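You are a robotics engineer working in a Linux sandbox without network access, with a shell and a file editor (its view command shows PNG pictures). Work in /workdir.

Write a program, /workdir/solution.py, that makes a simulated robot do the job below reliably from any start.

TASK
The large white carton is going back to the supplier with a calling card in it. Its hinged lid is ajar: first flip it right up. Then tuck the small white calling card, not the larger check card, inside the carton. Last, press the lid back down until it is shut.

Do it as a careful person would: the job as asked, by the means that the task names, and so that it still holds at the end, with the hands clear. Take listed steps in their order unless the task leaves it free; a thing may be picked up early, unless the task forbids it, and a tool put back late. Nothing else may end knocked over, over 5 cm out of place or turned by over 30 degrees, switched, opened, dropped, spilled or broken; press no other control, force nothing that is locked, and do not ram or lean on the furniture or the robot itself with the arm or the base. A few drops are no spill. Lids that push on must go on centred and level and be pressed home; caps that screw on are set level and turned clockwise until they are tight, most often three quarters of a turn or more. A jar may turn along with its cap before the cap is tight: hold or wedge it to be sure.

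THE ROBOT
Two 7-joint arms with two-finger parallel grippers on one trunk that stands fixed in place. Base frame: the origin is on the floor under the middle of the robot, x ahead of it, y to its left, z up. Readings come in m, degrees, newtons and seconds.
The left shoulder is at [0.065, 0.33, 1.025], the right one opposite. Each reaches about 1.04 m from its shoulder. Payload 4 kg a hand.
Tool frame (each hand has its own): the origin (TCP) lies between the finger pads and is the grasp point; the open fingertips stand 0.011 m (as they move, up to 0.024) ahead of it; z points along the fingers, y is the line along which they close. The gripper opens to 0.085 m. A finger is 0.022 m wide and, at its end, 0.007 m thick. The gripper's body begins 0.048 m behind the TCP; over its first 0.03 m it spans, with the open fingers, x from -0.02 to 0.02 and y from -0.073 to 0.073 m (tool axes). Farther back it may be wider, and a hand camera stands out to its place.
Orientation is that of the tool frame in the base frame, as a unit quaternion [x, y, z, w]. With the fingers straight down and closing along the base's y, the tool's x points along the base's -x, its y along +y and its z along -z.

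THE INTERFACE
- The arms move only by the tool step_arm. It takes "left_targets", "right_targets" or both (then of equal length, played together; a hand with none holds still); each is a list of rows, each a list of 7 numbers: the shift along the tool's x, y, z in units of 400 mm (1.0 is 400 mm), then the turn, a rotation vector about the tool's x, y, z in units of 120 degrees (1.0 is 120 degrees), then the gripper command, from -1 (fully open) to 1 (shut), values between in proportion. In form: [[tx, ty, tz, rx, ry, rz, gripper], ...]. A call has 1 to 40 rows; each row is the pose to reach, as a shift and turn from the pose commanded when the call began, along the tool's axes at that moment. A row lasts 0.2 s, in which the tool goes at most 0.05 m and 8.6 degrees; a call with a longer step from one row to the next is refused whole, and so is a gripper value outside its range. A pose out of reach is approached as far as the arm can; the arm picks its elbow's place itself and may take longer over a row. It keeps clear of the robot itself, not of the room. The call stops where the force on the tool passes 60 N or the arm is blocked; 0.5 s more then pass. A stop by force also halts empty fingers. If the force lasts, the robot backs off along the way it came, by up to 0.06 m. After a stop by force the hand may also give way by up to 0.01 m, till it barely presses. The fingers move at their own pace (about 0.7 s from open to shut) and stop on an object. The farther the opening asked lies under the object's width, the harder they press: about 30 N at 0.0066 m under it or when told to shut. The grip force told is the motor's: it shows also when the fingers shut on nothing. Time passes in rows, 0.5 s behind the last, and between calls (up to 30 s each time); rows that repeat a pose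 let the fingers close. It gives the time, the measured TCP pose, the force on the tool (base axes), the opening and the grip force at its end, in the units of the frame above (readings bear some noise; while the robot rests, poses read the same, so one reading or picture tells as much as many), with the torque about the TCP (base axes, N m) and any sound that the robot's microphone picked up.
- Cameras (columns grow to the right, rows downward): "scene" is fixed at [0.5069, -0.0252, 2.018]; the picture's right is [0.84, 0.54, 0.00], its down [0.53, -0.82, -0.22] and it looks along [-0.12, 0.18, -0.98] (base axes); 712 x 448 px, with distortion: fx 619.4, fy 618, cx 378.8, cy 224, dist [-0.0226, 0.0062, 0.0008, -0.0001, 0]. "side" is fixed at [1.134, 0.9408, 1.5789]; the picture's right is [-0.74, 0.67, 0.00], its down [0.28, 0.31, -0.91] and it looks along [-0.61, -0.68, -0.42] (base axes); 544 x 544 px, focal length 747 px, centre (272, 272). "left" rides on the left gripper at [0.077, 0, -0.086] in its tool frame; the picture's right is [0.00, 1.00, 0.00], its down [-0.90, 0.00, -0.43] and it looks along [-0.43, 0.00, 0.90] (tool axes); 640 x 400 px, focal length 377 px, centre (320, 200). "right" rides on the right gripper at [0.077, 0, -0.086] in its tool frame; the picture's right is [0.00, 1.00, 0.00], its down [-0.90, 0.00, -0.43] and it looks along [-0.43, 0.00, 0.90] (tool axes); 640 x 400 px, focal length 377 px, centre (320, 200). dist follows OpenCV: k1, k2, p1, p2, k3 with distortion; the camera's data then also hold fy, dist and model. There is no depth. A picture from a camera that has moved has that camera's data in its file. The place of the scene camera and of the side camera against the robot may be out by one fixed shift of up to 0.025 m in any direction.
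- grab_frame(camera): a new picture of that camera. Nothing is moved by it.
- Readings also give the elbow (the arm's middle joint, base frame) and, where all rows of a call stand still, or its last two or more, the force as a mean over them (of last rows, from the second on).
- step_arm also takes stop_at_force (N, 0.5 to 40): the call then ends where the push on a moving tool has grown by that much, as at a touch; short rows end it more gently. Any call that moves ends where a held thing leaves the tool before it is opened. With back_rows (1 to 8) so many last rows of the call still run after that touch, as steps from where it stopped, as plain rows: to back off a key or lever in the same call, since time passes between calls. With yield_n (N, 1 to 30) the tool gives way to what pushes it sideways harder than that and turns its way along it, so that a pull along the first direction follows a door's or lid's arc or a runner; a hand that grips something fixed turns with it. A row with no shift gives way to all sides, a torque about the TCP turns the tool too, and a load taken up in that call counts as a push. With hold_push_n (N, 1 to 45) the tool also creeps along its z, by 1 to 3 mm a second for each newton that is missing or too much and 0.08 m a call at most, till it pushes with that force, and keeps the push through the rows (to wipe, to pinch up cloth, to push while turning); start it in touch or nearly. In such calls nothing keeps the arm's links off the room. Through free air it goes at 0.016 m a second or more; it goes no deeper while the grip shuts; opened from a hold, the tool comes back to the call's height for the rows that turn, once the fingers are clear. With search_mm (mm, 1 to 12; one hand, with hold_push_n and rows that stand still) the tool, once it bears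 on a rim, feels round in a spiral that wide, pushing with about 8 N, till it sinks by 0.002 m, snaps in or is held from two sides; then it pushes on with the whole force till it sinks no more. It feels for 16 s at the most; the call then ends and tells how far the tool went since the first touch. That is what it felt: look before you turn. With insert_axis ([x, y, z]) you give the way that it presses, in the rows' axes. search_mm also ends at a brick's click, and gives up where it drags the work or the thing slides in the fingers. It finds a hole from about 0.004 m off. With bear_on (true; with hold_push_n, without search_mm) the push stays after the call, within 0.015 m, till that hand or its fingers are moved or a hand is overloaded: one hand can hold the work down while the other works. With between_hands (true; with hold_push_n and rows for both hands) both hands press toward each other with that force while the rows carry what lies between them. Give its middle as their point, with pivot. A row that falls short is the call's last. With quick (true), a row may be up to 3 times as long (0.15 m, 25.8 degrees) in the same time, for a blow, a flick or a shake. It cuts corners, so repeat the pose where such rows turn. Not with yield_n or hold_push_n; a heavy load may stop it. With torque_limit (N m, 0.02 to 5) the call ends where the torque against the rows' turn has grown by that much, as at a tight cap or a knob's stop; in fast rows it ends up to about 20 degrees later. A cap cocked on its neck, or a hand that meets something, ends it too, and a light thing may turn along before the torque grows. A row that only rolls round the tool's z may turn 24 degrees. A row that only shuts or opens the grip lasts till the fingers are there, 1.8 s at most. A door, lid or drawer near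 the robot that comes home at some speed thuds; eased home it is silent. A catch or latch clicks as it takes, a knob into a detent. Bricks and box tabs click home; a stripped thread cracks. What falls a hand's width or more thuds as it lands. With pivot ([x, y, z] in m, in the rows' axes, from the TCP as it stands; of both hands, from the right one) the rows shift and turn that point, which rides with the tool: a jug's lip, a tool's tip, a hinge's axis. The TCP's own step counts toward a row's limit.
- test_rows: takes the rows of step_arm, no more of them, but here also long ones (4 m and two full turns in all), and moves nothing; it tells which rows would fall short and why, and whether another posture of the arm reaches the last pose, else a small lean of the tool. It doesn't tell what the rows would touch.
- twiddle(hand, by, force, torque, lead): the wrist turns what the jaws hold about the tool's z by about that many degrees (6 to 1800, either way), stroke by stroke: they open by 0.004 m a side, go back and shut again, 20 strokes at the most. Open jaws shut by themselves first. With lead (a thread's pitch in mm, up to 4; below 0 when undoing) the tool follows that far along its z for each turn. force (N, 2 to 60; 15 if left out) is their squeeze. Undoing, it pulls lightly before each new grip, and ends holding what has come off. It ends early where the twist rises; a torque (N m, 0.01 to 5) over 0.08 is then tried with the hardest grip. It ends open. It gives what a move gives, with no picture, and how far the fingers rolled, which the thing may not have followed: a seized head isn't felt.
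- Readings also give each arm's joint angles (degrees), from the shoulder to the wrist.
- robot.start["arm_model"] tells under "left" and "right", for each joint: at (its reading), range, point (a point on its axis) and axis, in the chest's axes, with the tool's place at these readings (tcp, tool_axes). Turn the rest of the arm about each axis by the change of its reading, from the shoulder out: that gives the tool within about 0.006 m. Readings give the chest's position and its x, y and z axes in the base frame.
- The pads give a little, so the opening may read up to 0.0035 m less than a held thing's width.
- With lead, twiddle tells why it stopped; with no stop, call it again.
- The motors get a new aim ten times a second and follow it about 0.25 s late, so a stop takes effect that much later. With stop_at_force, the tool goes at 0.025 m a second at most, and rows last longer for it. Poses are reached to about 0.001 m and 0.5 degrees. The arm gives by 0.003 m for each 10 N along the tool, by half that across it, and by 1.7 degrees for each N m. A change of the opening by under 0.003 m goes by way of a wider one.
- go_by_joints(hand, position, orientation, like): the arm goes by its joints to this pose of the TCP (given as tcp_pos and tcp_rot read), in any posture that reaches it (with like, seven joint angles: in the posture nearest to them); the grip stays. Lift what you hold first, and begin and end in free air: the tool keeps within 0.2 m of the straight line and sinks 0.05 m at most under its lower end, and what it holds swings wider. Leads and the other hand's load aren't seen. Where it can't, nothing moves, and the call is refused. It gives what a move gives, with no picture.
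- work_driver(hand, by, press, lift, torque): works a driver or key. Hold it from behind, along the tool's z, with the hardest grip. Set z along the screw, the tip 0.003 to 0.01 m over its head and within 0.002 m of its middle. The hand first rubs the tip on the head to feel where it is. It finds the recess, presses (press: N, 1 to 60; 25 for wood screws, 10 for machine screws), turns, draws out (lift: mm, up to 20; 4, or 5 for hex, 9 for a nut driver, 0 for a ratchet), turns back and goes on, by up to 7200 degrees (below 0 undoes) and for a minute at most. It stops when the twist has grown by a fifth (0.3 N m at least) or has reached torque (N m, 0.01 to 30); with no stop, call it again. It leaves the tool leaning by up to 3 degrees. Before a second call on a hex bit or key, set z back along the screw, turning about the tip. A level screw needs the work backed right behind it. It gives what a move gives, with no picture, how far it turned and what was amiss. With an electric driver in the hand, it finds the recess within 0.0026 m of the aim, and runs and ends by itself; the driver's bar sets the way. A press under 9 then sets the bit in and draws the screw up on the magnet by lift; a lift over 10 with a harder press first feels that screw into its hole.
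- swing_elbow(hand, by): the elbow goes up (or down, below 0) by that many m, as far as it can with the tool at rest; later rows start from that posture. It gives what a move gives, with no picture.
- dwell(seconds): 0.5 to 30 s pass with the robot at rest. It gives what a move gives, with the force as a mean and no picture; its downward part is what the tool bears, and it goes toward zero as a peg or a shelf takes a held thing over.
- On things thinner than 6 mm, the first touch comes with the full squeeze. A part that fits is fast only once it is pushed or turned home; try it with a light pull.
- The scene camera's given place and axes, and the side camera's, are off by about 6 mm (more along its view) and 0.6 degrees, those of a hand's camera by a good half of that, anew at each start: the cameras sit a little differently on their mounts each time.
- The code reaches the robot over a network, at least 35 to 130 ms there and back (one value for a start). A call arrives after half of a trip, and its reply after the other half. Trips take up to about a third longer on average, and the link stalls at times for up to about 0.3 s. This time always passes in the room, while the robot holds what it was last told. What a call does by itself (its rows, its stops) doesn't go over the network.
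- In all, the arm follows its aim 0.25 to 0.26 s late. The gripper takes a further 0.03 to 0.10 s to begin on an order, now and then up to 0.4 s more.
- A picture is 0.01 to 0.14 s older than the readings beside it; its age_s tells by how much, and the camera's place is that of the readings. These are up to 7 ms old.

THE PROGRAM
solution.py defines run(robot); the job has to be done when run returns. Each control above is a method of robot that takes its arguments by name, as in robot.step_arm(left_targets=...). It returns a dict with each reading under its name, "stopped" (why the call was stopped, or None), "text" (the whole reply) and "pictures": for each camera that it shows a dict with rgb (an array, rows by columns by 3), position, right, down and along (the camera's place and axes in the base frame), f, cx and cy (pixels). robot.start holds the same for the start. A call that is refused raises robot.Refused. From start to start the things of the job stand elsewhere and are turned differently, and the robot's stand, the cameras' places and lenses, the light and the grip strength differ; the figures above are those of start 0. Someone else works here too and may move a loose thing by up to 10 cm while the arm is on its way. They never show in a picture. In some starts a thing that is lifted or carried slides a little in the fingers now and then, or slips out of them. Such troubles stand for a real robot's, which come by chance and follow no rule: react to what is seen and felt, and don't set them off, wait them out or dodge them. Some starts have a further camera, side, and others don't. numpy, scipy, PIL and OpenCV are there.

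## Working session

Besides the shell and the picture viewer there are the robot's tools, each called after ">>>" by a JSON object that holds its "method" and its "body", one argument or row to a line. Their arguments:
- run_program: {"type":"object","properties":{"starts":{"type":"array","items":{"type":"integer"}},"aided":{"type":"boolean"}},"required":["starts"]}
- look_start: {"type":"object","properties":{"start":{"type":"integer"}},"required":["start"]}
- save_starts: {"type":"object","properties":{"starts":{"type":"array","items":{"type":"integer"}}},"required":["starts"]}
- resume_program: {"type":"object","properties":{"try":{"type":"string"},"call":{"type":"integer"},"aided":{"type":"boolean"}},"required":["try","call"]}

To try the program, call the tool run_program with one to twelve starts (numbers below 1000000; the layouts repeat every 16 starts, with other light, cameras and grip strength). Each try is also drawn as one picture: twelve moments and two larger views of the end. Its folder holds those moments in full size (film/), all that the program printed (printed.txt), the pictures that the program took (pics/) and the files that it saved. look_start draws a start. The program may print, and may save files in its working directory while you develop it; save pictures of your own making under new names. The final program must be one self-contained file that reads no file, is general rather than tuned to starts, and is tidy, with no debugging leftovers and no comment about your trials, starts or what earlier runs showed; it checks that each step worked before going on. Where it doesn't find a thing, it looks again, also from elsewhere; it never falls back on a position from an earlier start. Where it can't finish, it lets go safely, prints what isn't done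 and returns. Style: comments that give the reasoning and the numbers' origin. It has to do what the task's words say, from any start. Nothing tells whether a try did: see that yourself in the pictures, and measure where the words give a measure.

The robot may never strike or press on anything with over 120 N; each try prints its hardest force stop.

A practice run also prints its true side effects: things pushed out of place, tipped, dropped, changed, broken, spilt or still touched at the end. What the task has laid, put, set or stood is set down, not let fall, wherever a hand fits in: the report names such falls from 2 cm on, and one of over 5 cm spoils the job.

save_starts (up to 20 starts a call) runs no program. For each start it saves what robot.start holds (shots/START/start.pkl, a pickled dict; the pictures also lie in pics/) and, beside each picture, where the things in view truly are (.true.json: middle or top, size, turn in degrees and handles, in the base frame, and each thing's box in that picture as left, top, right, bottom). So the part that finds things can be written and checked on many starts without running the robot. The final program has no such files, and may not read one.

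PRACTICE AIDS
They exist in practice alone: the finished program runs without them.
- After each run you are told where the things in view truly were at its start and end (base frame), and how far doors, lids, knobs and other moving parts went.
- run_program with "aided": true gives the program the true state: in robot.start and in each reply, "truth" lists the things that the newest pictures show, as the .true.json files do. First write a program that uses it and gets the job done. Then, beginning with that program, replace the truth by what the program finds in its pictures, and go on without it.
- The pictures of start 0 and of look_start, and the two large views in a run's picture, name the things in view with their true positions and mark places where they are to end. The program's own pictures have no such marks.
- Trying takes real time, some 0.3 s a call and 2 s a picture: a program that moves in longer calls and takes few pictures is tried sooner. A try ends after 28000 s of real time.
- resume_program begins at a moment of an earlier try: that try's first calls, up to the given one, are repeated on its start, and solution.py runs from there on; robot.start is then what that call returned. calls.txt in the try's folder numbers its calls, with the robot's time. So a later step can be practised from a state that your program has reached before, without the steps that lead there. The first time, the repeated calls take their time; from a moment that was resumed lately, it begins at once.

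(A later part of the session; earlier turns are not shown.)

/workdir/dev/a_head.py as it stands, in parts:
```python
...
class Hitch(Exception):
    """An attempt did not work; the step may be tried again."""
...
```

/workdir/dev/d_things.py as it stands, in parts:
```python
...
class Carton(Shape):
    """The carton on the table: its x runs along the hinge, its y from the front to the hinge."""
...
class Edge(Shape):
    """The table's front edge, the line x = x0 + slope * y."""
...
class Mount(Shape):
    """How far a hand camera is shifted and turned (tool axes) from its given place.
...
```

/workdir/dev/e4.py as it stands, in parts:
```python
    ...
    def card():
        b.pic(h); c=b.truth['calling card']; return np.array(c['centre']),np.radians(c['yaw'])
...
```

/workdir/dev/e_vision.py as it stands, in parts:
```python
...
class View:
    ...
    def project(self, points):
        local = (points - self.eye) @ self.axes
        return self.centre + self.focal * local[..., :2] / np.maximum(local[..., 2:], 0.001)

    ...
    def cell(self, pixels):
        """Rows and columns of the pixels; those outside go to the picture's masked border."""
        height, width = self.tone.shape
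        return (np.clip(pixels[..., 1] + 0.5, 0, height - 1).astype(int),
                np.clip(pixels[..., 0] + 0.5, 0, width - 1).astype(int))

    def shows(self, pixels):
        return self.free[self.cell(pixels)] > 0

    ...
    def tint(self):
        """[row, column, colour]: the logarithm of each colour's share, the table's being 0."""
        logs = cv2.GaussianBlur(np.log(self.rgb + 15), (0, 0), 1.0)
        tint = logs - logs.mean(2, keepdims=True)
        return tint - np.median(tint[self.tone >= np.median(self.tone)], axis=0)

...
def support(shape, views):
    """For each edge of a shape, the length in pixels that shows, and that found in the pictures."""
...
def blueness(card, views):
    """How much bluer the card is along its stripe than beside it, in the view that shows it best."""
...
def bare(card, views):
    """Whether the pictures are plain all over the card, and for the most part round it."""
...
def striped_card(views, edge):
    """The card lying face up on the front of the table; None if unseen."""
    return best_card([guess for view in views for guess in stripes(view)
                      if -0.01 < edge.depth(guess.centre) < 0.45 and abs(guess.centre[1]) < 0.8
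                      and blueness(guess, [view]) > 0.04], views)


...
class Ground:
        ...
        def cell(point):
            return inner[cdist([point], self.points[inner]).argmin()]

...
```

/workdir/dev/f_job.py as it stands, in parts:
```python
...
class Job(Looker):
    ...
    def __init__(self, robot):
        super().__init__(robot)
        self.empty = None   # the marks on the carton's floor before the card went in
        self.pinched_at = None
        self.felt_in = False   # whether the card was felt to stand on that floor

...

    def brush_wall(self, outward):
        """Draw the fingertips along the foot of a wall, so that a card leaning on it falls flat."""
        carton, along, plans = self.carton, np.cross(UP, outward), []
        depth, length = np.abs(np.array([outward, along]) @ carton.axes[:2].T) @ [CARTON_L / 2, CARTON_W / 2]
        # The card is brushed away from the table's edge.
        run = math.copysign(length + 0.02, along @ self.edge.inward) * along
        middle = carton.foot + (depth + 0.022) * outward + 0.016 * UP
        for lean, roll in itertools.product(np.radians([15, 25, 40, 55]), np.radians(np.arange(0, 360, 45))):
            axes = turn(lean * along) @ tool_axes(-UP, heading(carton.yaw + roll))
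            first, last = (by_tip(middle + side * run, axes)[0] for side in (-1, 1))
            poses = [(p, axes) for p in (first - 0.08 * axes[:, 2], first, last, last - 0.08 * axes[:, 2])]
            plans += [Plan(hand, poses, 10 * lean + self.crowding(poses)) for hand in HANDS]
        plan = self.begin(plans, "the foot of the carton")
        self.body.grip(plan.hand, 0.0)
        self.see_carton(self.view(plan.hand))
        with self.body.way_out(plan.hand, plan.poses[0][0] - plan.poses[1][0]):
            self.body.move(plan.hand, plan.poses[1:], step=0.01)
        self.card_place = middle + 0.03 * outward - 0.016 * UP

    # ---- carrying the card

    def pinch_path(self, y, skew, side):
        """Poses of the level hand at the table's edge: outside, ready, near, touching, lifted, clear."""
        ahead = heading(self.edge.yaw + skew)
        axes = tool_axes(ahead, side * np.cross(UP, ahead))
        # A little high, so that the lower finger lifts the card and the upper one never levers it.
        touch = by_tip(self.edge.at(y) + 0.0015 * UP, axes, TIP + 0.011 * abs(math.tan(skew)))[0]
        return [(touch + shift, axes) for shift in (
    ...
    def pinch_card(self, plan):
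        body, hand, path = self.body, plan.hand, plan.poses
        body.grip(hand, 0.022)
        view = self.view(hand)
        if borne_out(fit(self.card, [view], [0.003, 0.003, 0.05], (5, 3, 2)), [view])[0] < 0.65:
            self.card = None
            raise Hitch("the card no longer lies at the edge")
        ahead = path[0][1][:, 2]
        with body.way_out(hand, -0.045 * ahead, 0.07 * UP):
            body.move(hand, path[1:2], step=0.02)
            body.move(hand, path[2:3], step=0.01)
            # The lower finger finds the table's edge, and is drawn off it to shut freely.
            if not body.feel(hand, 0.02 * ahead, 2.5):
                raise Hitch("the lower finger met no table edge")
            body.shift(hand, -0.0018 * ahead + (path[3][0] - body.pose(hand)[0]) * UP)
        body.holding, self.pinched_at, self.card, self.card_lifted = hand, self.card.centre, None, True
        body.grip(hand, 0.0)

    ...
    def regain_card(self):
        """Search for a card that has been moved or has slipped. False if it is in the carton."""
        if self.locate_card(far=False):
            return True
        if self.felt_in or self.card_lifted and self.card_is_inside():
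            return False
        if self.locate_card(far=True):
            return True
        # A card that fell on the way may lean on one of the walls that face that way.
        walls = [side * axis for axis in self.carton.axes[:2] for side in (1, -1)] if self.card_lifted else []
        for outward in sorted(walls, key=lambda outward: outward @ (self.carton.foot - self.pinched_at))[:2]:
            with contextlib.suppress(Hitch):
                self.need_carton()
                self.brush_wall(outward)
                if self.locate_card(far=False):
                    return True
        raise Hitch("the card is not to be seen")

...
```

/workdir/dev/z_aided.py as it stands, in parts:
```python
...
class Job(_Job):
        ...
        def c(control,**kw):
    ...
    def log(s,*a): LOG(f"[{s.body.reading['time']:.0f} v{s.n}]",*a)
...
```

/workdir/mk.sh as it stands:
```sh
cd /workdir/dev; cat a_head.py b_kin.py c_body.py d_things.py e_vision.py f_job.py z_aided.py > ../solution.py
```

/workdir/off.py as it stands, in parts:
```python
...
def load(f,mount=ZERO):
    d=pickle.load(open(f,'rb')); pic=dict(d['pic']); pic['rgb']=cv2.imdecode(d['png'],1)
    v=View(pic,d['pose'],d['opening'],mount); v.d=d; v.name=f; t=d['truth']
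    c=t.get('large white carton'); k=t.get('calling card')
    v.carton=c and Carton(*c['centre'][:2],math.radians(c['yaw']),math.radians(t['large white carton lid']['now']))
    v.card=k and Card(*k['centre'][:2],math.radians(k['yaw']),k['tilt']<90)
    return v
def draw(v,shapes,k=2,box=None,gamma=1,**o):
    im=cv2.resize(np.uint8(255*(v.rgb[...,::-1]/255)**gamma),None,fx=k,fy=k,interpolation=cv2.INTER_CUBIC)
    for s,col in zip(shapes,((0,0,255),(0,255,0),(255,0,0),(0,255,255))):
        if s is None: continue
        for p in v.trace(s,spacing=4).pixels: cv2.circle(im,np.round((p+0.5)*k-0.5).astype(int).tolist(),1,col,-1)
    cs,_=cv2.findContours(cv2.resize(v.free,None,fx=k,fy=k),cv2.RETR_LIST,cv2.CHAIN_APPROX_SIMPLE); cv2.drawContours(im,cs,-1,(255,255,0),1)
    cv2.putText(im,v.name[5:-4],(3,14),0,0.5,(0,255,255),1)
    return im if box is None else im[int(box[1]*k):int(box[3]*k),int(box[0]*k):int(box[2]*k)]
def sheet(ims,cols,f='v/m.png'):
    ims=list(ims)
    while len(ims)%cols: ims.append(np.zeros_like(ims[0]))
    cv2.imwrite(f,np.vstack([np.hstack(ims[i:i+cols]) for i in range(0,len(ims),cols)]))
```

```bash
cd /workdir; grep -c "foot of the carton" runs/026*/log.txt | sed 's/runs.026_//;s/.log.txt//' | tr '\n' ' '; echo; cat > t21.py <<'E'
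from off import *
for r in sys.argv[1:]:
    fs=sorted(glob.glob(r+'/v*.pkl')); out=[]
    i=[k for k,f in enumerate(fs) if 'pinch_card' in f][0]
    for f in ([f for f in fs[i:] if 'look_for' in f][:1]+fs[-1:]):
        t=pickle.load(open(f,'rb'))['truth']; c=t['large white carton']; k=t['calling card']; C=Carton(*c['centre'][:2],math.radians(c['yaw']),0)
        out.append(((1000*C.axes@(k['centre']-C.foot)).round().tolist(),k['tilt']))
    print(r[5:],*out,[l.split()[-1] for l in open(r+'/log.txt') if ' inside ' in l])
E
python t21.py runs/026* runs/025*; grep -A25 "TEST DROP" runs/026_start109/log.txt | cut -c1-170
```

```text
start100:0 start101:0 start102:0 start103:0 start106:0 start109:0 start76:0 start96:0 start97:0 start99:0 
026_start100 ([120.0, 46.0, 0.0], 0) ([12.0, 12.0, 30.0], 127) ['228']
026_start101 ([120.0, 13.0, 0.0], 180) ([10.0, 1.0, 32.0], 112) ['286']
026_start102 ([51.0, -13.0, 26.0], 133) ([51.0, -14.0, 26.0], 133) ['212']
026_start103 ([-71.0, -17.0, 23.0], 106) ([-71.0, -16.0, 23.0], 106) ['126']
026_start106 ([-304.0, -231.0, 0.0], 0) ([9.0, -1.0, 32.0], 67) ['5', '257']
026_start109 ([39.0, 486.0, 0.0], 0) ([-11.0, 1.0, 31.0], 114) ['0', '292']
026_start76 ([111.0, 38.0, 0.0], 0) ([11.0, 1.0, 31.0], 64) ['501']
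026_start96 ([42.0, -17.0, 15.0], 146) ([42.0, -17.0, 15.0], 146) ['314']
026_start97 ([32.0, 34.0, 27.0], 51) ([32.0, 34.0, 27.0], 51) ['671']
026_start99 ([-12.0, -97.0, 0.0], 0) ([10.0, 1.0, 32.0], 113) ['239']
025_start80 ([151.0, 46.0, 0.0], 0) ([-12.0, 0.0, 30.0], 61) ['314']
025_start81 ([29.0, -33.0, 24.0], 100) ([27.0, -34.0, 24.0], 100) ['477']
025_start82 ([128.0, 24.0, 0.0], 0) ([-11.0, -0.0, 31.0], 64) ['271']
025_start83 ([-42.0, -84.0, 0.0], 180) ([10.0, 2.0, 32.0], 114) ['249']
025_start87 ([-109.0, 78.0, 0.0], 180) ([-10.0, -1.0, 31.0], 66) ['409']
025_start88 ([158.0, 58.0, 0.0], 0) ([12.0, 11.0, 30.0], 124) ['311']
025_start89 ([-119.0, -63.0, 0.0], 180) ([-11.0, -3.0, 31.0], 63) ['450']
025_start90 ([-67.0, 11.0, 28.0], 62) ([-68.0, 11.0, 28.0], 62) ['361']
025_start91 ([12.0, 5.0, 33.0], 127) ([12.0, 5.0, 33.0], 127) ['279']
025_start92 ([225.0, 38.0, 0.0], 0) ([11.0, 1.0, 31.0], 64) ['497']
025_start94 ([-23.0, -29.0, 16.0], 143) ([-24.0, -28.0, 16.0], 143) ['304']
025_start95 ([107.0, -70.0, 0.0], 180) ([11.0, 4.0, 31.0], 116) ['303']
[184 v16] HITCH TEST DROP
[192 v16] begin a place to look from left merit 20.9 cost 0.0 [44. 26.  0. 61. -0. 74.  1.] False 11s
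[192 v17] card <genexpr> None
[196 v17] begin a place to look from left merit 21.0 cost 0.0 [ 25.   5.   0.  95. -26.  50. -19.] False 3s
[196 v18] card <genexpr> None
[202 v18] begin a place to look from right merit 21.2 cost 0.0 [-17.   3.   0.  98. -39.  73.  21.] False 7s
[202 v19] card <genexpr> None
[209 v19] begin a place to look from right merit 20.8 cost 0.0 [-21. -24. -24. 116. -32.  54. 103.] False 7s
[209 v20] card <genexpr> None
[217 v20] begin a place to look from left merit 20.8 cost 0.0 [40. 20.  0. 66. -3. 75.  6.] False 8s
[217 v21] carton ('err', array([ 0.8, -0.5,  0.3,  0.1]), 'lid', 146.1) [  0.99 988.  ]
[217 v21] inside 0
[220 v21] begin a place to look from left merit 19.9 cost 0 [-14.   6.   0.  59. -22.  91.   5.] False 4s
[220 v22] card <genexpr> True [ 678.  -289.9  358.5] depth 226.2 ('err', array([169. , 276.1, -20.5]))
[235 v22] begin the card right merit 5.6 cost 9.2 [-11.  56. -60.  37.  47. 102.   9.] [ 0.58 -0.31  0.93  0.54 -0.4   0.93  0.35  0.38  0.   -0.    0.    0.52] 15s
[237 v24] HITCH the card is not where it was
[241 v24] begin a place to look from right merit 20.6 cost 0.0 [-24.  29. -53.  67.  30.  77. -24.] False 4s
[241 v25] card <genexpr> None
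[248 v25] begin a place to look from left merit 20.6 cost 0.0 [  6.  41. -42.  59.  -3.  48.   5.] False 9s
[248 v26] card <genexpr> True [ 509.8 -569.6  198.9] depth 58.0 ('err', array([ 0.8, -3.6, -0.1]))
[261 v26] begin the card right merit 21.1 cost 0.0 [-27.  30.   0.  72.   0.  78. -63.] [ 0.49 -0.59  0.93  0.17 -0.16 -0.   -0.    0.    4.71] 14s
[261 v27] card see_card True [ 509.  -566.7  198.8] depth 57.2 ('err', array([ 0. , -0.7, -0.2]))
  feel True 8.1 of 16.0
[272 v28] card see_card True [ 493.8 -592.2  190.4] depth 42.0 ('err', array([-0.2, -0.2,  0.4]))
[277 v28] begin the card right merit 21.5 cost 0.0 [ -30.   30.   -0.   72.   -0.   78. -120.] [ 0.46 -0.6   0.93  0.17 -0.01 -0.   -0.    0.    3.67] 4s
[277 v29] card see_card True [ 493.4 -591.9  190.4] depth 41.6 ('err', array([-0.6,  0.1,  0.4]))
```

```bash
cd /workdir; python - <<'E'
def sub(f,a,b):
    s=open(f).read(); assert s.count(a)==1,(f,a,s.count(a)); open(f,'w').write(s.replace(a,b))
J='/workdir/dev/f_job.py'
s=open(J).read(); i=s.index('    def brush_wall('); j=s.index('    # ---- carrying the card'); open('/workdir/dev/brush_unused.txt','w').write(s[i:j]); s=s[:i]+s[j:]
i=s.index('        # A card that fell on the way may lean'); j=s.index('        raise Hitch("the card is not to be seen")'); s=s[:i]+s[j:]
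open(J,'w').write(s)
sub(J,"body.holding, self.pinched_at, self.card, self.card_lifted = hand, self.card.centre, None, True","body.holding, self.card, self.card_lifted = hand, None, True")
sub(J,"        self.pinched_at = None\n","")
E
sh mk.sh; cat > t22.py <<'E'
from off import *
ims=[]
for f in sys.argv[1:]:
    d=pickle.load(open(f,'rb')); v=load(f,Mount(*d['mount'])); c=striped_card([v],Edge(*d['edge']))
    if c: print(f,c.values,support(c,[v]),blueness(c,[v]),bare(c,[v]))
    ims+=[draw(v,[],1.3),draw(v,[c],1.3)]
sheet(ims,2)
E
python t22.py runs/026_start109/v02[23]*.pkl
```

```text
runs/026_start109/v022_look_over.pkl [ 0.678 -0.29   6.257] (array([32., 16., 32., 16., 32., 32.]), array([16.,  0., 32., 12., 32., 32.])) 0.064303756 False
```

View /workdir/v/m.png

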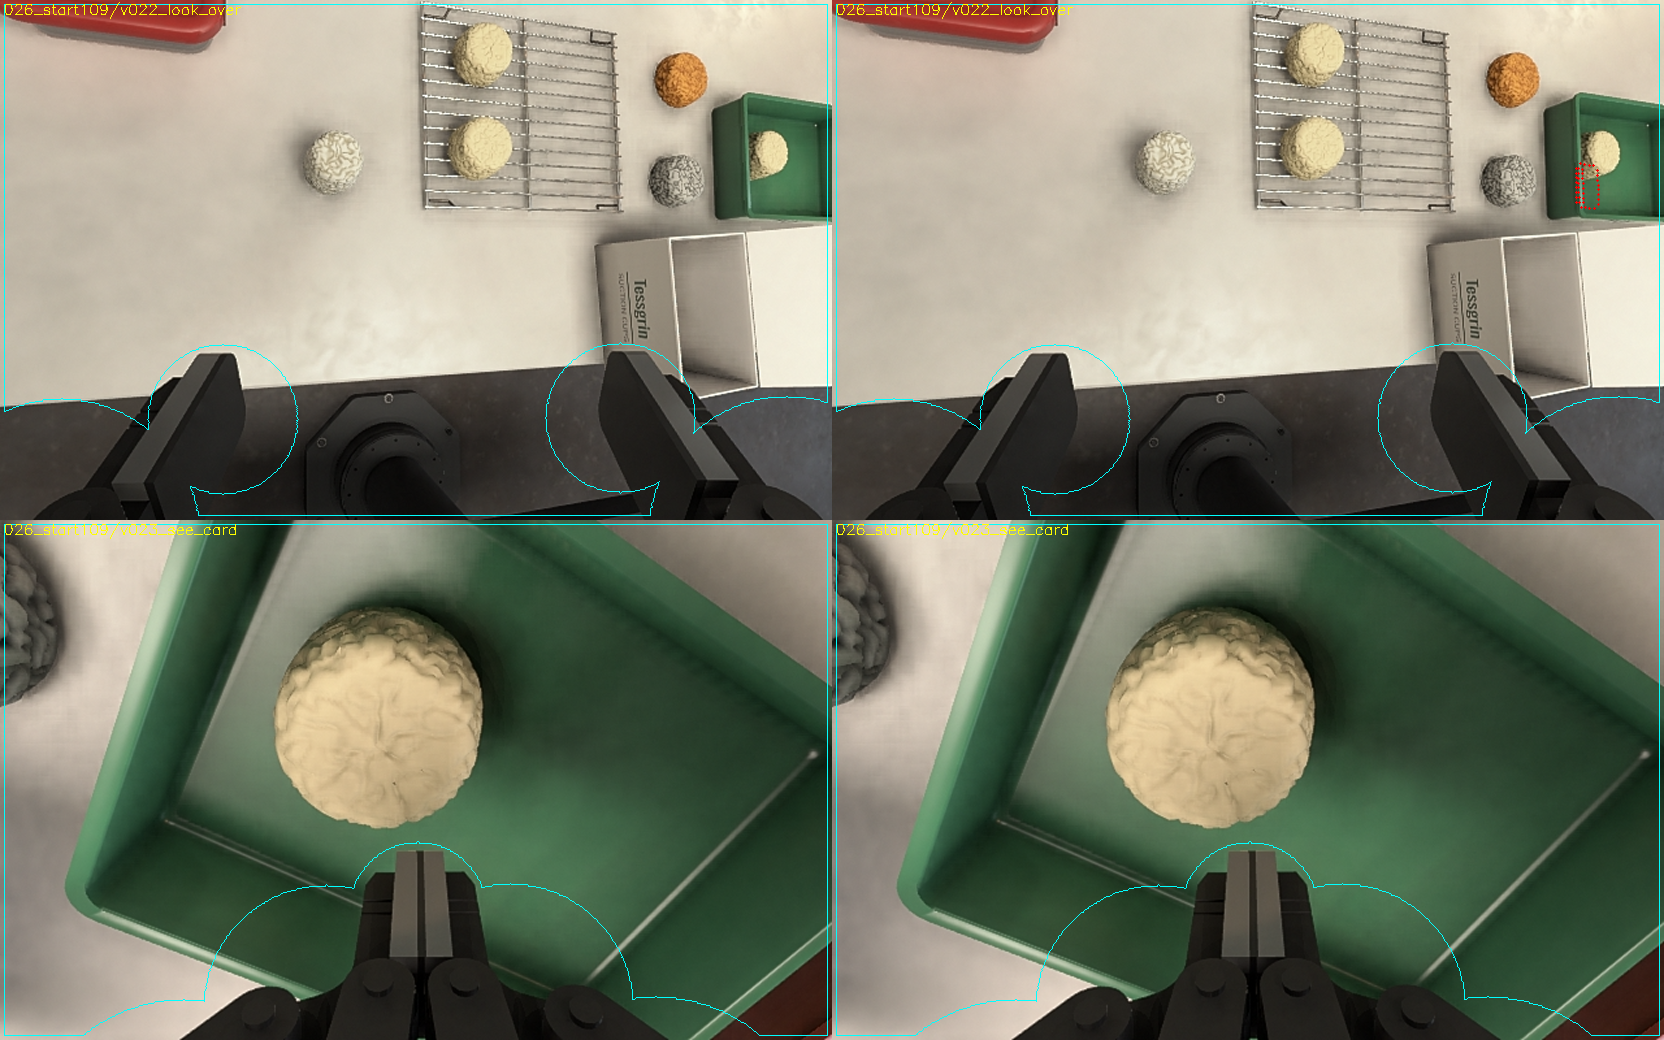

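```bash
cd /workdir; cat > t23.py <<'E'
from off import *
import multiprocessing as mp
def white(c,v):
    px=v.project(c.centre+np.array(list(itertools.product(np.linspace(-0.026,0.026,9),(-0.016,-0.008,0.0),[0])))@c.axes); s=v.shows(px)
    if s.sum()<8: return None
    return round(float(np.median(np.abs(v.tint[v.cell(px[s])]).max(1))),3), round(float(np.median(v.tone[v.cell(px[s])])-np.percentile(v.tone,75)),2)
def one(f):
    d=pickle.load(open(f,'rb'))
    if 'calling card' not in d['truth'] or 'large white carton' not in d['truth']: return
    v=load(f,Mount(*d['mount'])); c=striped_card([v],Edge(*d['edge']) if d['edge'][0]>0.36 else Edge(0.42,0))
    if c: return f[5:],bool(np.linalg.norm(c.centre-v.card.centre)<0.03),white(c,v)
if __name__=='__main__':
    fs=[f for f in sorted(glob.glob('runs/02[3-6]*/v*.pkl')) if any(t in f for t in ('look_over','look_for','see_card'))]
    R=[r for r in mp.Pool(2).map(one,fs) if r and r[2]]; print(len(fs),len(R))
    T=np.array([r[2] for r in R if r[1]]); print('true',np.percentile(T,[0,1,50,99,100],axis=0).T)
    for r in R:
        if not r[1]: print(r)
E
time python t23.py
```

```text
716 458
true [[ 0.003  0.007  0.014  0.053  0.064]
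 [-0.94  -0.165  0.09   0.25   0.31 ]]
('024_start71/v003_look_over.pkl', False, (0.017, -0.25))
('025_start82/v002_look_over.pkl', False, (0.006, -0.19))
('025_start92/v001_look_over.pkl', False, (0.165, -1.03))
('026_start109/v022_look_over.pkl', False, (0.219, -0.72))
real	1m4.527s
user	1m47.460s
sys	0m6.001s
```

```bash
cd /workdir; ls; wc -l dev/*.py; cat dev/a_head.py dev/b_kin.py dev/c_body.py dev/d_things.py
```

```text
ba.py
cal.py
dev
inside.pkl
inside2.pkl
mk.sh
mont.py
mounts.pkl
mp.py
off.py
padmounts.pkl
padmounts2.pkl
pics
runs
shift.py
shots
sim.py
solution.py
start0
t.py
t10.py
t11.py
t12.py
t13.py
t14.py
t15.py
t16.py
t17.py
t18.py
t19.py
t2.py
t20.py
t21.py
t22.py
t23.py
t3.py
t4.py
t5.py
t6.py
t7.py
t8.py
t9.py
tab.py
tr.py
v
vp.py
zoom.py
   146 dev/a_head.py
   169 dev/b_kin.py
   106 dev/c_body.py
   165 dev/d_things.py
    18 dev/e1.py
    22 dev/e2.py
    51 dev/e3.py
    22 dev/e4.py
   474 dev/e_vision.py
   695 dev/f_job.py
   117 dev/lib0.py
   384 dev/old_f_job.py
   137 dev/z_aided.py
    17 dev/z_survey.py
  2523 total
"""Put the calling card into the white carton: lid up, card in, lid shut.

* The lid is turned by the shut fingertips, put under its edge from one short end of the
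  carton and led round the hinge. The hinge holds the lid at any angle by friction.
* The card lies flat and is too thin for the fingertips to catch, so it is slid until it
  overhangs the table's front edge and is pinched there by a level hand.
* The card is stood on the carton's floor between two of the suction cups and let go.
* The lid is led back round the hinge and pressed home.

Loose things may be moved at any time, so each touch is aimed from a picture taken just
before it, and each step is checked by a picture taken after it.
"""
import collections
import contextlib
import copy
import functools
import itertools
import math

import cv2
import numpy as np
from scipy.ndimage import binary_opening, maximum_filter
from scipy.optimize import least_squares
from scipy.sparse import csr_array
from scipy.sparse.csgraph import dijkstra
from scipy.spatial.distance import cdist
from scipy.spatial.transform import Rotation

HANDS = ("left", "right")
UP = np.array([0.0, 0.0, 1.0])

# The workplace and the things, as measured (m).
TABLE_Z = 0.930
CLEAR_STRIP = 0.18       # the table is bare this far in from its front edge
CLUTTER_HEIGHT = 0.07    # trays, rack and dummy cheeses behind the strip
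TALL_FROM = 0.42         # lamp and instruments stand farther in than this
CARTON_L, CARTON_W, CARTON_H = 0.160, 0.0995, 0.1114
CARTON_FLOOR, BOARD = 0.004, 0.001
FLAP_L, FLAP_H, FLAP_INSET = 0.136, 0.010, 0.0013   # the tuck flap under the lid's front edge
HINGE_Y, HINGE_Z = 0.049, 0.1122   # in the carton's axes; the hinge runs along its x
LID_DEPTH = 0.099
SHUT, AJAR, RIGHT_UP, LID_STOP = np.radians([2.5, 19, 147, 150])
CUP_PITCH = 0.045        # three suction cups stand in a row along the carton's x
CARD_L, CARD_W = 0.060, 0.040
STRIPE = (0.008, 0.016)   # the card's blue stripe, from its long middle line

# The hand, from the robot's description (m, tool axes).
TIP = 0.024              # shut fingertips ahead of the TCP
OPEN, OPEN_TIP = 0.085, 0.011
CAMERA_AT = np.array([0.077, 0.0, -0.086])
CAMERA_AXES = np.array([[0.0, 1.0, 0.0], [-0.902, 0.0, -0.431], [-0.431, 0.0, 0.902]]).T
# The straight edges of an open finger's pad, as the hand's own camera sees them.
PAD_EDGES = np.array([
    [[0.0098, 0.0427, 0.0098], [0.0098, 0.0495, 0.0098]], [[0.011, 0.0495, 0.007], [0.011, 0.0495, -0.0259]],
    [[0.011, 0.0442, 0.007], [0.011, 0.0442, -0.0259]], [[0.011, 0.0442, -0.0259], [0.011, 0.0495, -0.0259]],
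    [[0.007, 0.0427, 0.0113], [-0.0066, 0.0427, 0.0113]], [[-0.0106, 0.0427, 0.007], [-0.0106, 0.0427, -0.024]]])
# Balls (x, y, z, radius) that cover the shut fingers with their links, and a card held by its end.
SHUT_HAND = np.array([[0, 0, 0.012, 0.013]] + [
    [0, side * y, z, 0.019] for side in (1, -1) for y, z in ((0.017, -0.015), (0.033, -0.04), (0.047, -0.065))])
HELD_CARD = np.array([[x, 0, z, 0.008] for x in (-0.016, 0, 0.016) for z in (0.02, 0.04, 0.06)])


class Hitch(Exception):
    """An attempt did not work; the step may be tried again."""


# --------------------------------------------------------------------------- geometry

def unit(v):
    v = np.asarray(v, float)
    return v / np.linalg.norm(v)


def heading(angle):
    return np.array([math.cos(angle), math.sin(angle), 0.0])


def wrap(angle):
    return (angle + math.pi) % (2 * math.pi) - math.pi


def half_wrap(angle):
    """The least turn that has the same effect on a thing that is alike at both ends."""
    return wrap(2 * angle) / 2


def turn(rotvec):
    return Rotation.from_rotvec(rotvec).as_matrix()


def tool_axes(z, x):
    """Orientation with the fingers along z and the camera's side toward x."""
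    z = unit(z)
    x = unit(x - z * (np.asarray(x) @ z))
    return np.column_stack([x, np.cross(z, x), z])


def view_pose(eye, target, top):
    """Tool pose that puts the camera at eye, aimed at target, the picture's top toward top."""
    right = unit(np.cross(target - eye, top))
    # The fingers fill the picture's lower third, so the target is put 7 degrees above its middle.
    along = turn(-math.radians(7) * right) @ unit(target - eye)
    axes = np.column_stack([right, np.cross(along, right), along]) @ CAMERA_AXES.T
    axes = Rotation.from_matrix(axes).as_matrix()
    return eye - axes @ CAMERA_AT, axes


def by_tip(tip, axes, ahead=TIP):
    """The pose that puts the point so far ahead of the TCP at tip."""
    return tip - ahead * axes[:, 2], axes


def tip_rise(lean):
    """How much higher leaning fingertips must be, so that their lower corner comes to a place."""
    return 0.011 * np.linalg.norm(lean) * UP


def run_lengths(points):
    return np.cumsum([0] + [np.linalg.norm(b - a) for a, b in zip(points, points[1:])])


def shortened(points, length):
    """The beginning of a line through points, of this length at most."""
    lengths = run_lengths(points)
    if lengths[-1] <= length + 0.02:
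        return points
    end = np.array([np.interp(length, lengths, axis) for axis in np.transpose(points)])
    return [p for p, run in zip(points, lengths) if run < length] + [end]


def riding(poses, balls):
    """Where balls that ride with the tool come to be along a path."""
    poses = poses[:1] + subdivide(poses, 0.015, 10)
    return np.vstack([np.column_stack([p + balls[:, :3] @ r.T, balls[:, 3]]) for p, r in poses])


def subdivide(poses, step, degrees):
    """The poses after the first, with more put between so that no step is longer than given."""
    out = []
    for (p0, r0), (p1, r1) in zip(poses, poses[1:]):
        w = Rotation.from_matrix(r0.T @ r1).as_rotvec()
        n = max(1, math.ceil(np.linalg.norm(p1 - p0) / step),
                math.ceil(math.degrees(np.linalg.norm(w)) / degrees))
        out += [(p0 + (p1 - p0) * i / n, r0 @ turn(w * i / n)) for i in range(1, n + 1)]
    return out


# --------------------------------------------------------------------------- reach

def spin(axis, angle):
    """Rotation matrices about the base's y (axis 1) or z (axis 2) for an array of angles."""
    i, j = (2, 0) if axis == 1 else (0, 1)
    m = np.zeros(np.shape(angle) + (3, 3))
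    m[..., axis, axis] = 1
    m[..., i, i] = m[..., j, j] = np.cos(angle)
    m[..., j, i] = np.sin(angle)
    m[..., i, j] = -np.sin(angle)
    return m


class Arm:
    """Tells in which posture, and how comfortably, an arm can follow a path of poses.

    The arm is a ball joint, a hinge and a ball joint (its offsets, 0.012 m at most, are
    left out), so every pose has closed-form postures for each swivel of the elbow.
    Comfort is the least of the joints' distances from their limits in degrees and the
    links' clearances in units of 2 mm.
    """

    SWIVELS = np.radians(np.arange(-180, 180, 7.5))
    # Balls that cover the hand behind the fingers: x, y, z in tool axes, and the radius.
    HAND = np.array([[0, 0, -0.11, 0.042], [0.08, 0, -0.105, 0.03], [-0.04, 0, -0.115, 0.025],
                     [0, 0, -0.17, 0.046], [0.06, 0, -0.19, 0.04], [0, 0, -0.24, 0.046]])
    FINGERS = np.array([[0, y, z, r] for y in (-0.04, 0.04) for z, r in ((0, 0.025), (-0.06, 0.035))])
    # The mast between the shoulders and the camera head on it.
    MAST = np.array([[-0.07, 0, z, 0.04] for z in np.arange(0.76, 1.45, 0.04)]
                    + [[-0.06, y, 1.47, 0.06] for y in (-0.05, 0.05)])
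    LINK_RADIUS = 0.052

    def __init__(self, start, hand):
        model = start["arm_model"][hand]
        chest, chest_axes = np.array(start["chest position"]), np.array(start["chest axes"]).T
        points = np.array(model["point"]) @ chest_axes.T + chest
        axes = np.array(model["axis"]) @ chest_axes.T
        tcp = chest_axes @ model["tcp"] + chest
        self.limits = np.array(model["range"])
        self.shoulder = np.array([*points[0, :2], points[1, 2]])
        self.lengths = [np.linalg.norm(b - a) for a, b in
                        ((self.shoulder, points[3]), (points[3], points[5]), (points[5], tcp))]
        # With all readings at zero the arm points straight up, its axes along z and y in turn.
        # Turning the joints back one by one gives the links as they lie then.
        back, self.signs, self.links = np.eye(3), np.zeros(7), np.zeros((7, 3))
        for i, reading in enumerate(np.radians(model["at"])):
            self.signs[i] = np.sign((back @ axes[i])[2 - i % 2])
            back = back @ turn(-reading * unit(axes[i]))
            self.links[i] = back @ ((points[i + 1] if i < 6 else tcp) - points[i])
        self.foot = points[0]
        self.tool_at_zero = back @ chest_axes @ np.array(model["tool_axes"]).T
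        self.column = np.array([[*self.foot[:2], z, 0.05] for z in np.arange(0.78, 1.05, 0.06)])

    def forward(self, joints, balls=HAND):
        """TCP, tool axes and the covering balls (upper arm first) for readings in degrees."""
        angles = np.radians(joints) * self.signs
        axes, points = np.eye(3), [self.foot]
        for i in range(7):
            axes = axes @ spin(2 - i % 2, angles[..., i])
            points.append(points[-1] + axes @ self.links[i])
        shoulder, elbow, wrist, tcp = points[1::2]
        axes = axes @ self.tool_at_zero
        centres = [shoulder + (elbow - shoulder) * k for k in (0.3, 0.55, 0.8, 1.0)]
        centres += [elbow + (wrist - elbow) * k for k in (0.33, 0.67, 1.0)]
        centres = np.stack(centres + [tcp + axes @ ball[:3] for ball in balls], -2)
        radii = np.r_[[self.LINK_RADIUS] * 7, balls[:, 3]]
        radii = np.broadcast_to(radii[:, None], centres.shape[:-1] + (1,))
        return tcp, axes, np.concatenate([centres, radii], -1)

    def postures(self, poses):
        """Readings [pose, swivel, branch, joint] that reach the poses, and whether they do."""
        upper, fore, hand = self.lengths
        axes = np.array([r for _, r in poses])
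        span = np.array([p for p, _ in poses]) - hand * axes[:, :, 2] - self.shoulder
        far = np.linalg.norm(span, axis=1, keepdims=True)
        line = span / far
        foot = (upper ** 2 - fore ** 2 + far ** 2) / (2 * far)
        height = np.sqrt(np.maximum(upper ** 2 - foot ** 2, 0))
        across = np.cross(line, UP)
        across /= np.linalg.norm(across, axis=1, keepdims=True) + 1e-9
        ring = (np.cos(self.SWIVELS)[:, None] * np.cross(across, line)[:, None]
                + np.sin(self.SWIVELS)[:, None] * across[:, None])
        elbow = (foot * line)[:, None] + height[:, None] * ring

        def aim(v, sign):
            return (np.arctan2(sign * v[..., 1], sign * v[..., 0]),
                    sign * np.arctan2(np.hypot(v[..., 0], v[..., 1]), v[..., 2]))

        branches = []
        for shoulder_side in (1, -1):
            a1, a2 = aim(elbow, shoulder_side)
            frame = spin(2, a1) @ spin(1, a2)
            a3, a4 = aim(np.einsum("...ji,...j->...i", frame, span[:, None] - elbow), 1)
            frame = frame @ spin(2, a3) @ spin(1, a4)
            rest = np.swapaxes(frame, -1, -2) @ (axes @ self.tool_at_zero.T)[:, None]
            for wrist_side in (1, -1):
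                a5, a6 = aim(rest[..., 2], wrist_side)
                a7 = np.arctan2(wrist_side * rest[..., 2, 1], -wrist_side * rest[..., 2, 0])
                branches.append(np.stack([a1, a2, a3, a4, a5, a6, a7], -1))
        return np.degrees(np.stack(branches, 2)) * self.signs, height[:, 0] > 0.06

    def margin(self, joints):
        margin = np.minimum(joints - self.limits[:, 0], self.limits[:, 1] - joints)
        # A nearly straight elbow loses reach fast; a bent one is no worse for being near its stop.
        margin[..., 3] = np.minimum(joints[..., 3] - 12, 1.5 * (self.limits[3, 1] - joints[..., 3]))
        return margin.min(-1)

    def clearance(self, joints, room, hand=HAND):
        balls = self.forward(joints, hand)[2]

        def gap(mine, others):
            d = cdist(mine[..., :3].reshape(-1, 3), others[:, :3]) - others[:, 3]
            return (d.min(1).reshape(mine.shape[:-1]) - mine[..., 3]).min(-1)

        clear = np.minimum(gap(balls, np.vstack([self.MAST, room.balls])),
                           gap(balls[..., 6:, :], self.column))
        inward, over = balls[..., 0] - room.edge, balls[..., 2] - TABLE_Z
        for front, height in ((0, 0), (CLEAR_STRIP, CLUTTER_HEIGHT), (TALL_FROM, 0.3)):
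            d = np.hypot(np.maximum(front - inward, 0), np.maximum(over - height, 0))
            clear = np.minimum(clear, (d - balls[..., 3]).min(-1))
        # Beside the table, the elbow stays above its level and the rest above the drawers' handles.
        return np.minimum(clear, np.minimum(over[..., 3] - 0.08, over.min(-1) + 0.06))

    def follow(self, poses, room):
        """Postures at the first pose, and the least comfort along the path from each."""
        poses = poses[:1] + subdivide(poses, 0.05, 15)
        joints, reached = self.postures(poses)
        comfort = np.where(reached[:, None, None], self.margin(joints), -99)
        within = comfort > 0
        if within.any():
            comfort[within] = np.minimum(comfort[within],
                                         self.clearance(joints[within], room) / 0.002)
        best = comfort[-1]
        for i in range(len(poses) - 2, -1, -1):
            onward = np.full(best.shape, -99.0)
            for drift in (-1, 0, 1):
                jump = np.abs(np.roll(joints[i + 1], drift, 0) - joints[i]).max(-1)
                # The robot swivels the elbow only when it has to, so staying put is preferred.
                onward = np.maximum(onward, np.where(
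                    jump < 35, np.roll(best, drift, 0) - 1.5 * abs(drift), -99))
            best = np.minimum(comfort[i], onward)
        return joints[0].reshape(-1, 7), best.ravel()

    def route(self, first, last, room):
        """Postures that lead through free air from first to last, or None."""
        hand = np.vstack([self.HAND, self.FINGERS])
        wanted = min(0.04, self.clearance(np.array([first, last]), room, hand).min() - 0.004)

        def free(*stops):
            line = np.vstack([np.linspace(a, b, 2 + int(np.abs(b - a).max() / 5))
                              for a, b in zip(stops, stops[1:])])
            return self.clearance(line, room, hand).min() >= wanted

        if free(first, last):
            return [last]
        spread = np.random.default_rng(0).normal(size=(600, 7)) * np.linspace(8, 60, 600)[:, None]
        for via in (first + last) / 2 + spread:
            if self.margin(via) > 8 and free(first, via, last):
                return [via, last]
        return None


class Room:
    """What an arm has to keep off: the table from its edge on, and some balls."""

    def __init__(self, edge, balls):
        self.edge, self.balls = edge, np.vstack(balls)


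# --------------------------------------------------------------------------- motion

class Body:
    """The robot's controls, with poses (position, tool axes) given in the base frame."""

    def __init__(self, robot):
        self.robot, self.reading = robot, robot.start
        self.arms = {hand: Arm(robot.start, hand) for hand in HANDS}
        self.opening = dict.fromkeys(HANDS, OPEN)
        self.holding = None   # the hand that has the card

    def call(self, control, **arguments):
        try:
            reply = getattr(self.robot, control)(**arguments)
        except self.robot.Refused as refusal:
            raise Hitch(f"{control} was refused: {refusal}") from None
        if "left_tcp_pos" in reply:
            self.reading = reply
        if "left the tool" in (reply.get("stopped") or ""):
            self.holding = None
            raise Hitch("the card has slipped from the fingers")
        return reply

    def pose(self, hand):
        return (np.array(self.reading[hand + "_tcp_pos"]),
                Rotation.from_quat(self.reading[hand + "_tcp_rot"]).as_matrix())

    def joints(self, hand):
        return np.array(self.reading[hand + "_joint angles"])

    def rows(self, hand, poses):
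        here, axes = self.pose(hand)
        grip = 1 - 2 * self.opening[hand] / OPEN
        return {hand + "_targets": [
            [*(axes.T @ (p - here) / 0.4).tolist(),
             *(Rotation.from_matrix(axes.T @ r).as_rotvec(degrees=True) / 120).tolist(), grip]
            for p, r in poses]}

    def reaches(self, hand, poses):
        """The robot's own word on whether it can follow these poses from where it is."""
        poses = poses[::-math.ceil(len(poses) / 40)][::-1]
        return "fall short" not in self.call("test_rows", **self.rows(hand, poses))["text"]

    def move(self, hand, poses, step=0.03, degrees=7, **options):
        """Go through the poses in straight lines. True if a touch that was asked for ended it."""
        poses = subdivide([self.pose(hand)] + list(poses), step, degrees)
        size = math.ceil(len(poses) / math.ceil(len(poses) / 40))
        for i in range(0, len(poses), size):
            reply = self.call("step_arm", **self.rows(hand, poses[i:i + size]), **options)
            if "stop_at_force" in options and "as much as was asked" in (reply["stopped"] or ""):
                return True
            if reply["stopped"]:
                raise Hitch(reply["stopped"])
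            if "out of reach" in reply["text"]:
                raise Hitch(f"the {hand} hand fell short of its pose")
        return False

    def shift(self, hand, by, **options):
        here, axes = self.pose(hand)
        return self.move(hand, [(here + by, axes)], **options)

    def feel(self, hand, by, force):
        """Creep along by (10 mm a second) until something is touched."""
        return self.shift(hand, by, step=0.002, stop_at_force=force)

    def stand(self, hand, rows, **options):
        return self.call("step_arm", **self.rows(hand, [self.pose(hand)] * rows), **options)

    def grip(self, hand, opening):
        if opening != self.opening[hand]:
            self.opening[hand] = opening
            self.stand(hand, 3)

    @contextlib.contextmanager
    def way_out(self, hand, *shifts):
        """Should the work inside meet a hitch, the hand first draws out by these shifts."""
        try:
            yield
        except Hitch:
            with contextlib.suppress(Hitch):
                for by in shifts:
                    self.shift(hand, by, step=0.012)
            raise

    def travel(self, hand, pose, joints, room):
        """Go by the joints to a pose in the given posture, round whatever is in the room."""
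        arm, here = self.arms[hand], self.joints(hand)
        stops = arm.route(here, joints, room)
        if stops is None:
            raise Hitch(f"no free way for the {hand} arm")
        # Short legs leave the robot no room to choose a way of its own.
        legs = []
        for a, b in zip([here] + stops, stops):
            legs += list(np.linspace(a, b, 2 + int(np.abs(b - a).max() / 70))[1:])
        for i, leg in enumerate(legs):
            position, axes = pose if i == len(legs) - 1 else arm.forward(leg)[:2]
            reply = self.call("go_by_joints", hand=hand, position=position.tolist(),
                              orientation=Rotation.from_matrix(axes).as_quat().tolist(),
                              like=leg.tolist())
            if reply["stopped"]:
                raise Hitch(reply["stopped"])

    def picture(self, camera):
        return self.call("grab_frame", camera=camera)["pictures"][camera]


# --------------------------------------------------------------------------- the things

def outline(corners):
    """The sides of a closed polygon, as pairs of points."""
    return list(zip(corners, np.roll(corners, -1, 0)))


def box_corners(x, y, z):
    return np.array([[-x, -y, z], [x, -y, z], [x, y, z], [-x, y, z]])


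class Shape:
    """A thing known by its straight edges, placed by a few numbers that pictures can fit."""

    values = None

    def moved(self, values):
        return type(self)(*values)

    def edges(self):
        """Array [edge, end, xyz] in the base frame."""
        raise NotImplementedError

    def plain(self):
        """Some points on a face that is blank and white, and that face's normal."""
        return np.zeros((0, 3)), UP

    def hidden(self, eye, points):
        return np.zeros(len(points), bool)


class Carton(Shape):
    """The carton on the table: its x runs along the hinge, its y from the front to the hinge."""

    LID_EDGES = [12, 13, 15]   # among the edges, the lid's front and sides

    def __init__(self, x, y, yaw, lid):
        # Mirrored at its stops, not clipped, so that a fit that has reached one can come back.
        lid = LID_STOP - abs(LID_STOP - abs(lid))
        self.values = np.array([x, y, yaw, lid])
        self.foot, self.yaw, self.lid = np.array([x, y, TABLE_Z]), yaw, lid
        self.ex, self.ey = heading(yaw), heading(yaw + math.pi / 2)
        self.axes = np.array([self.ex, self.ey, UP])
        # The lid's own axes, from the hinge: along it, toward the lid's back, and out of its top.
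        self.hinge = self.at(0, HINGE_Y, HINGE_Z)
        self.lid_axes = self.axes @ turn(lid * self.ex)

    def at(self, x, y, z):
        return self.foot + x * self.ex + y * self.ey + z * UP

    def round_hinge(self, x, radius, angle):
        return self.at(x, HINGE_Y - radius * math.cos(angle), HINGE_Z + radius * math.sin(angle))

    def edges(self):
        x, y = CARTON_L / 2, CARTON_W / 2
        foot, rim = box_corners(x, y, 0), box_corners(x, y, CARTON_H)
        body = outline(foot) + outline(rim) + list(zip(foot, rim))
        lid = outline(box_corners(x, y, 0))
        lid.append([[side * FLAP_L / 2, FLAP_INSET - y, -FLAP_H] for side in (1, -1)])
        return np.vstack([self.foot + np.array(body) @ self.axes,
                          self.hinge + (np.array(lid) - [0, HINGE_Y, 0]) @ self.lid_axes])

    def plain(self):
        points = itertools.product((-0.06, -0.02, 0.02, 0.06), (-0.075, -0.05, -0.025), [0])
        return self.hinge + np.array(list(points)) @ self.lid_axes, self.lid_axes[2]

    def hidden(self, eye, points):
        """Which points lie behind a wall, the floor, the lid or the flap."""
        x, y, z = (CARTON_L - BOARD) / 2, (CARTON_W - BOARD) / 2, CARTON_H / 2
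        body, lid = (self.foot, self.axes), (self.hinge - HINGE_Y * self.lid_axes[1], self.lid_axes)
        plates = [(body, [side * x, 0, z], [0, y, z]) for side in (1, -1)]
        plates += [(body, [0, side * y, z], [x, 0, z]) for side in (1, -1)]
        plates += [(lid, [0, 0, 0], [x, y, 0]),
                   (lid, [0, FLAP_INSET - y, -FLAP_H / 2], [FLAP_L / 2, 0, FLAP_H / 2 - 0.0005])]
        hidden = np.zeros(len(points), bool)
        for (origin, axes), middle, half in plates:
            a, b = axes @ (eye - origin) - middle, (points - origin) @ axes.T - middle
            thin = half.index(0)
            through = a[thin] * b[:, thin] < -1e-9
            share = a[thin] / np.where(through, a[thin] - b[:, thin], 1)
            hidden |= through & (np.abs(a + share[:, None] * (b - a)) <= np.add(half, 1e-6)).all(1)
        return hidden

    def walls(self):
        """Small balls over the walls, for the planner."""
        xs, ys = np.linspace(-1, 1, 7) * CARTON_L / 2, np.linspace(-1, 1, 5) * CARTON_W / 2
        ring = [(x, y) for x in xs for y in ys[[0, -1]]] + [(x, y) for x in xs[[0, -1]] for y in ys[1:-1]]
        return np.array([[*self.at(x, y, z), 0.004] for x, y in ring for z in (0.015, 0.045, 0.08, CARTON_H)])

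    def balls(self):
        """The same over the walls and the lid."""
        lid = itertools.product(np.linspace(-1, 1, 7) * CARTON_L / 2, (0.035, 0.07, LID_DEPTH))
        return np.vstack([self.walls, [[*self.round_hinge(x, r, self.lid), 0.004] for x, r in lid]])

    def gap(self, balls):
        """The least room between the carton and some balls."""
        return (cdist(balls[:, :3], self.balls[:, :3]) - self.balls[:, 3] - balls[:, 3:]).min()

    def beside(self, points):
        """How far points are from the walls, seen from above."""
        local = np.abs((points - self.foot) @ self.axes[:2].T)
        return np.linalg.norm(np.maximum(local - [CARTON_L / 2, CARTON_W / 2], 0), axis=1)

    def distance(self, other):
        """How far the corners lie from those of another estimate, at most."""
        return (np.linalg.norm(self.foot - other.foot)
                + abs(wrap(self.yaw - other.yaw)) * math.hypot(CARTON_L, CARTON_W) / 2)


class Card(Shape):
    """The card lying flat; yaw is the way of its long sides, with the stripe to the left."""

    def __init__(self, x, y, yaw, face_up=True):
        self.values, self.face_up = np.array([x, y, yaw]), face_up
        self.centre, self.yaw = np.array([x, y, TABLE_Z]), yaw
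        self.axes = np.array([heading(yaw), heading(yaw + math.pi / 2), UP])

    def moved(self, values):
        return Card(*values, self.face_up)

    def edges(self):
        edges = outline(box_corners(CARD_L / 2, CARD_W / 2, 0))
        if self.face_up:
            edges += [[[-CARD_L / 2, y, 0], [CARD_L / 2, y, 0]] for y in STRIPE]
        return self.centre + np.array(edges) @ self.axes

    def plain(self):
        return self.centre + box_corners(CARD_L / 4, CARD_W / 5, 0)[:0 if self.face_up else 4] @ self.axes, UP


class Edge(Shape):
    """The table's front edge, the line x = x0 + slope * y."""

    def __init__(self, x0, slope):
        self.values, self.x0, self.slope = np.array([x0, slope]), x0, slope
        self.yaw = -math.atan(slope)
        self.inward = heading(self.yaw)

    def at(self, y):
        return np.array([self.x0 + self.slope * y, y, TABLE_Z])

    def depth(self, point):
        return (point - self.at(0)) @ self.inward

    def edges(self):
        stops = [self.at(y) for y in np.linspace(-0.7, 0.7, 15)]
        return np.array(list(zip(stops, stops[1:])))


class Mount(Shape):
    """How far a hand camera is shifted and turned (tool axes) from its given place.

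    Its edges are the finger pads', in tool axes, where they seem to be from the given place.
    """

    def __init__(self, x=0.0, y=0.0, z=0.0, rx=0.0, ry=0.0, rz=0.0):
        self.values = np.array([x, y, z, rx, ry, rz])

    def edges(self):
        pads = np.vstack([PAD_EDGES, PAD_EDGES * [1, -1, 1]])
        return CAMERA_AT + (pads - CAMERA_AT - self.values[:3]) @ turn(self.values[3:])
```

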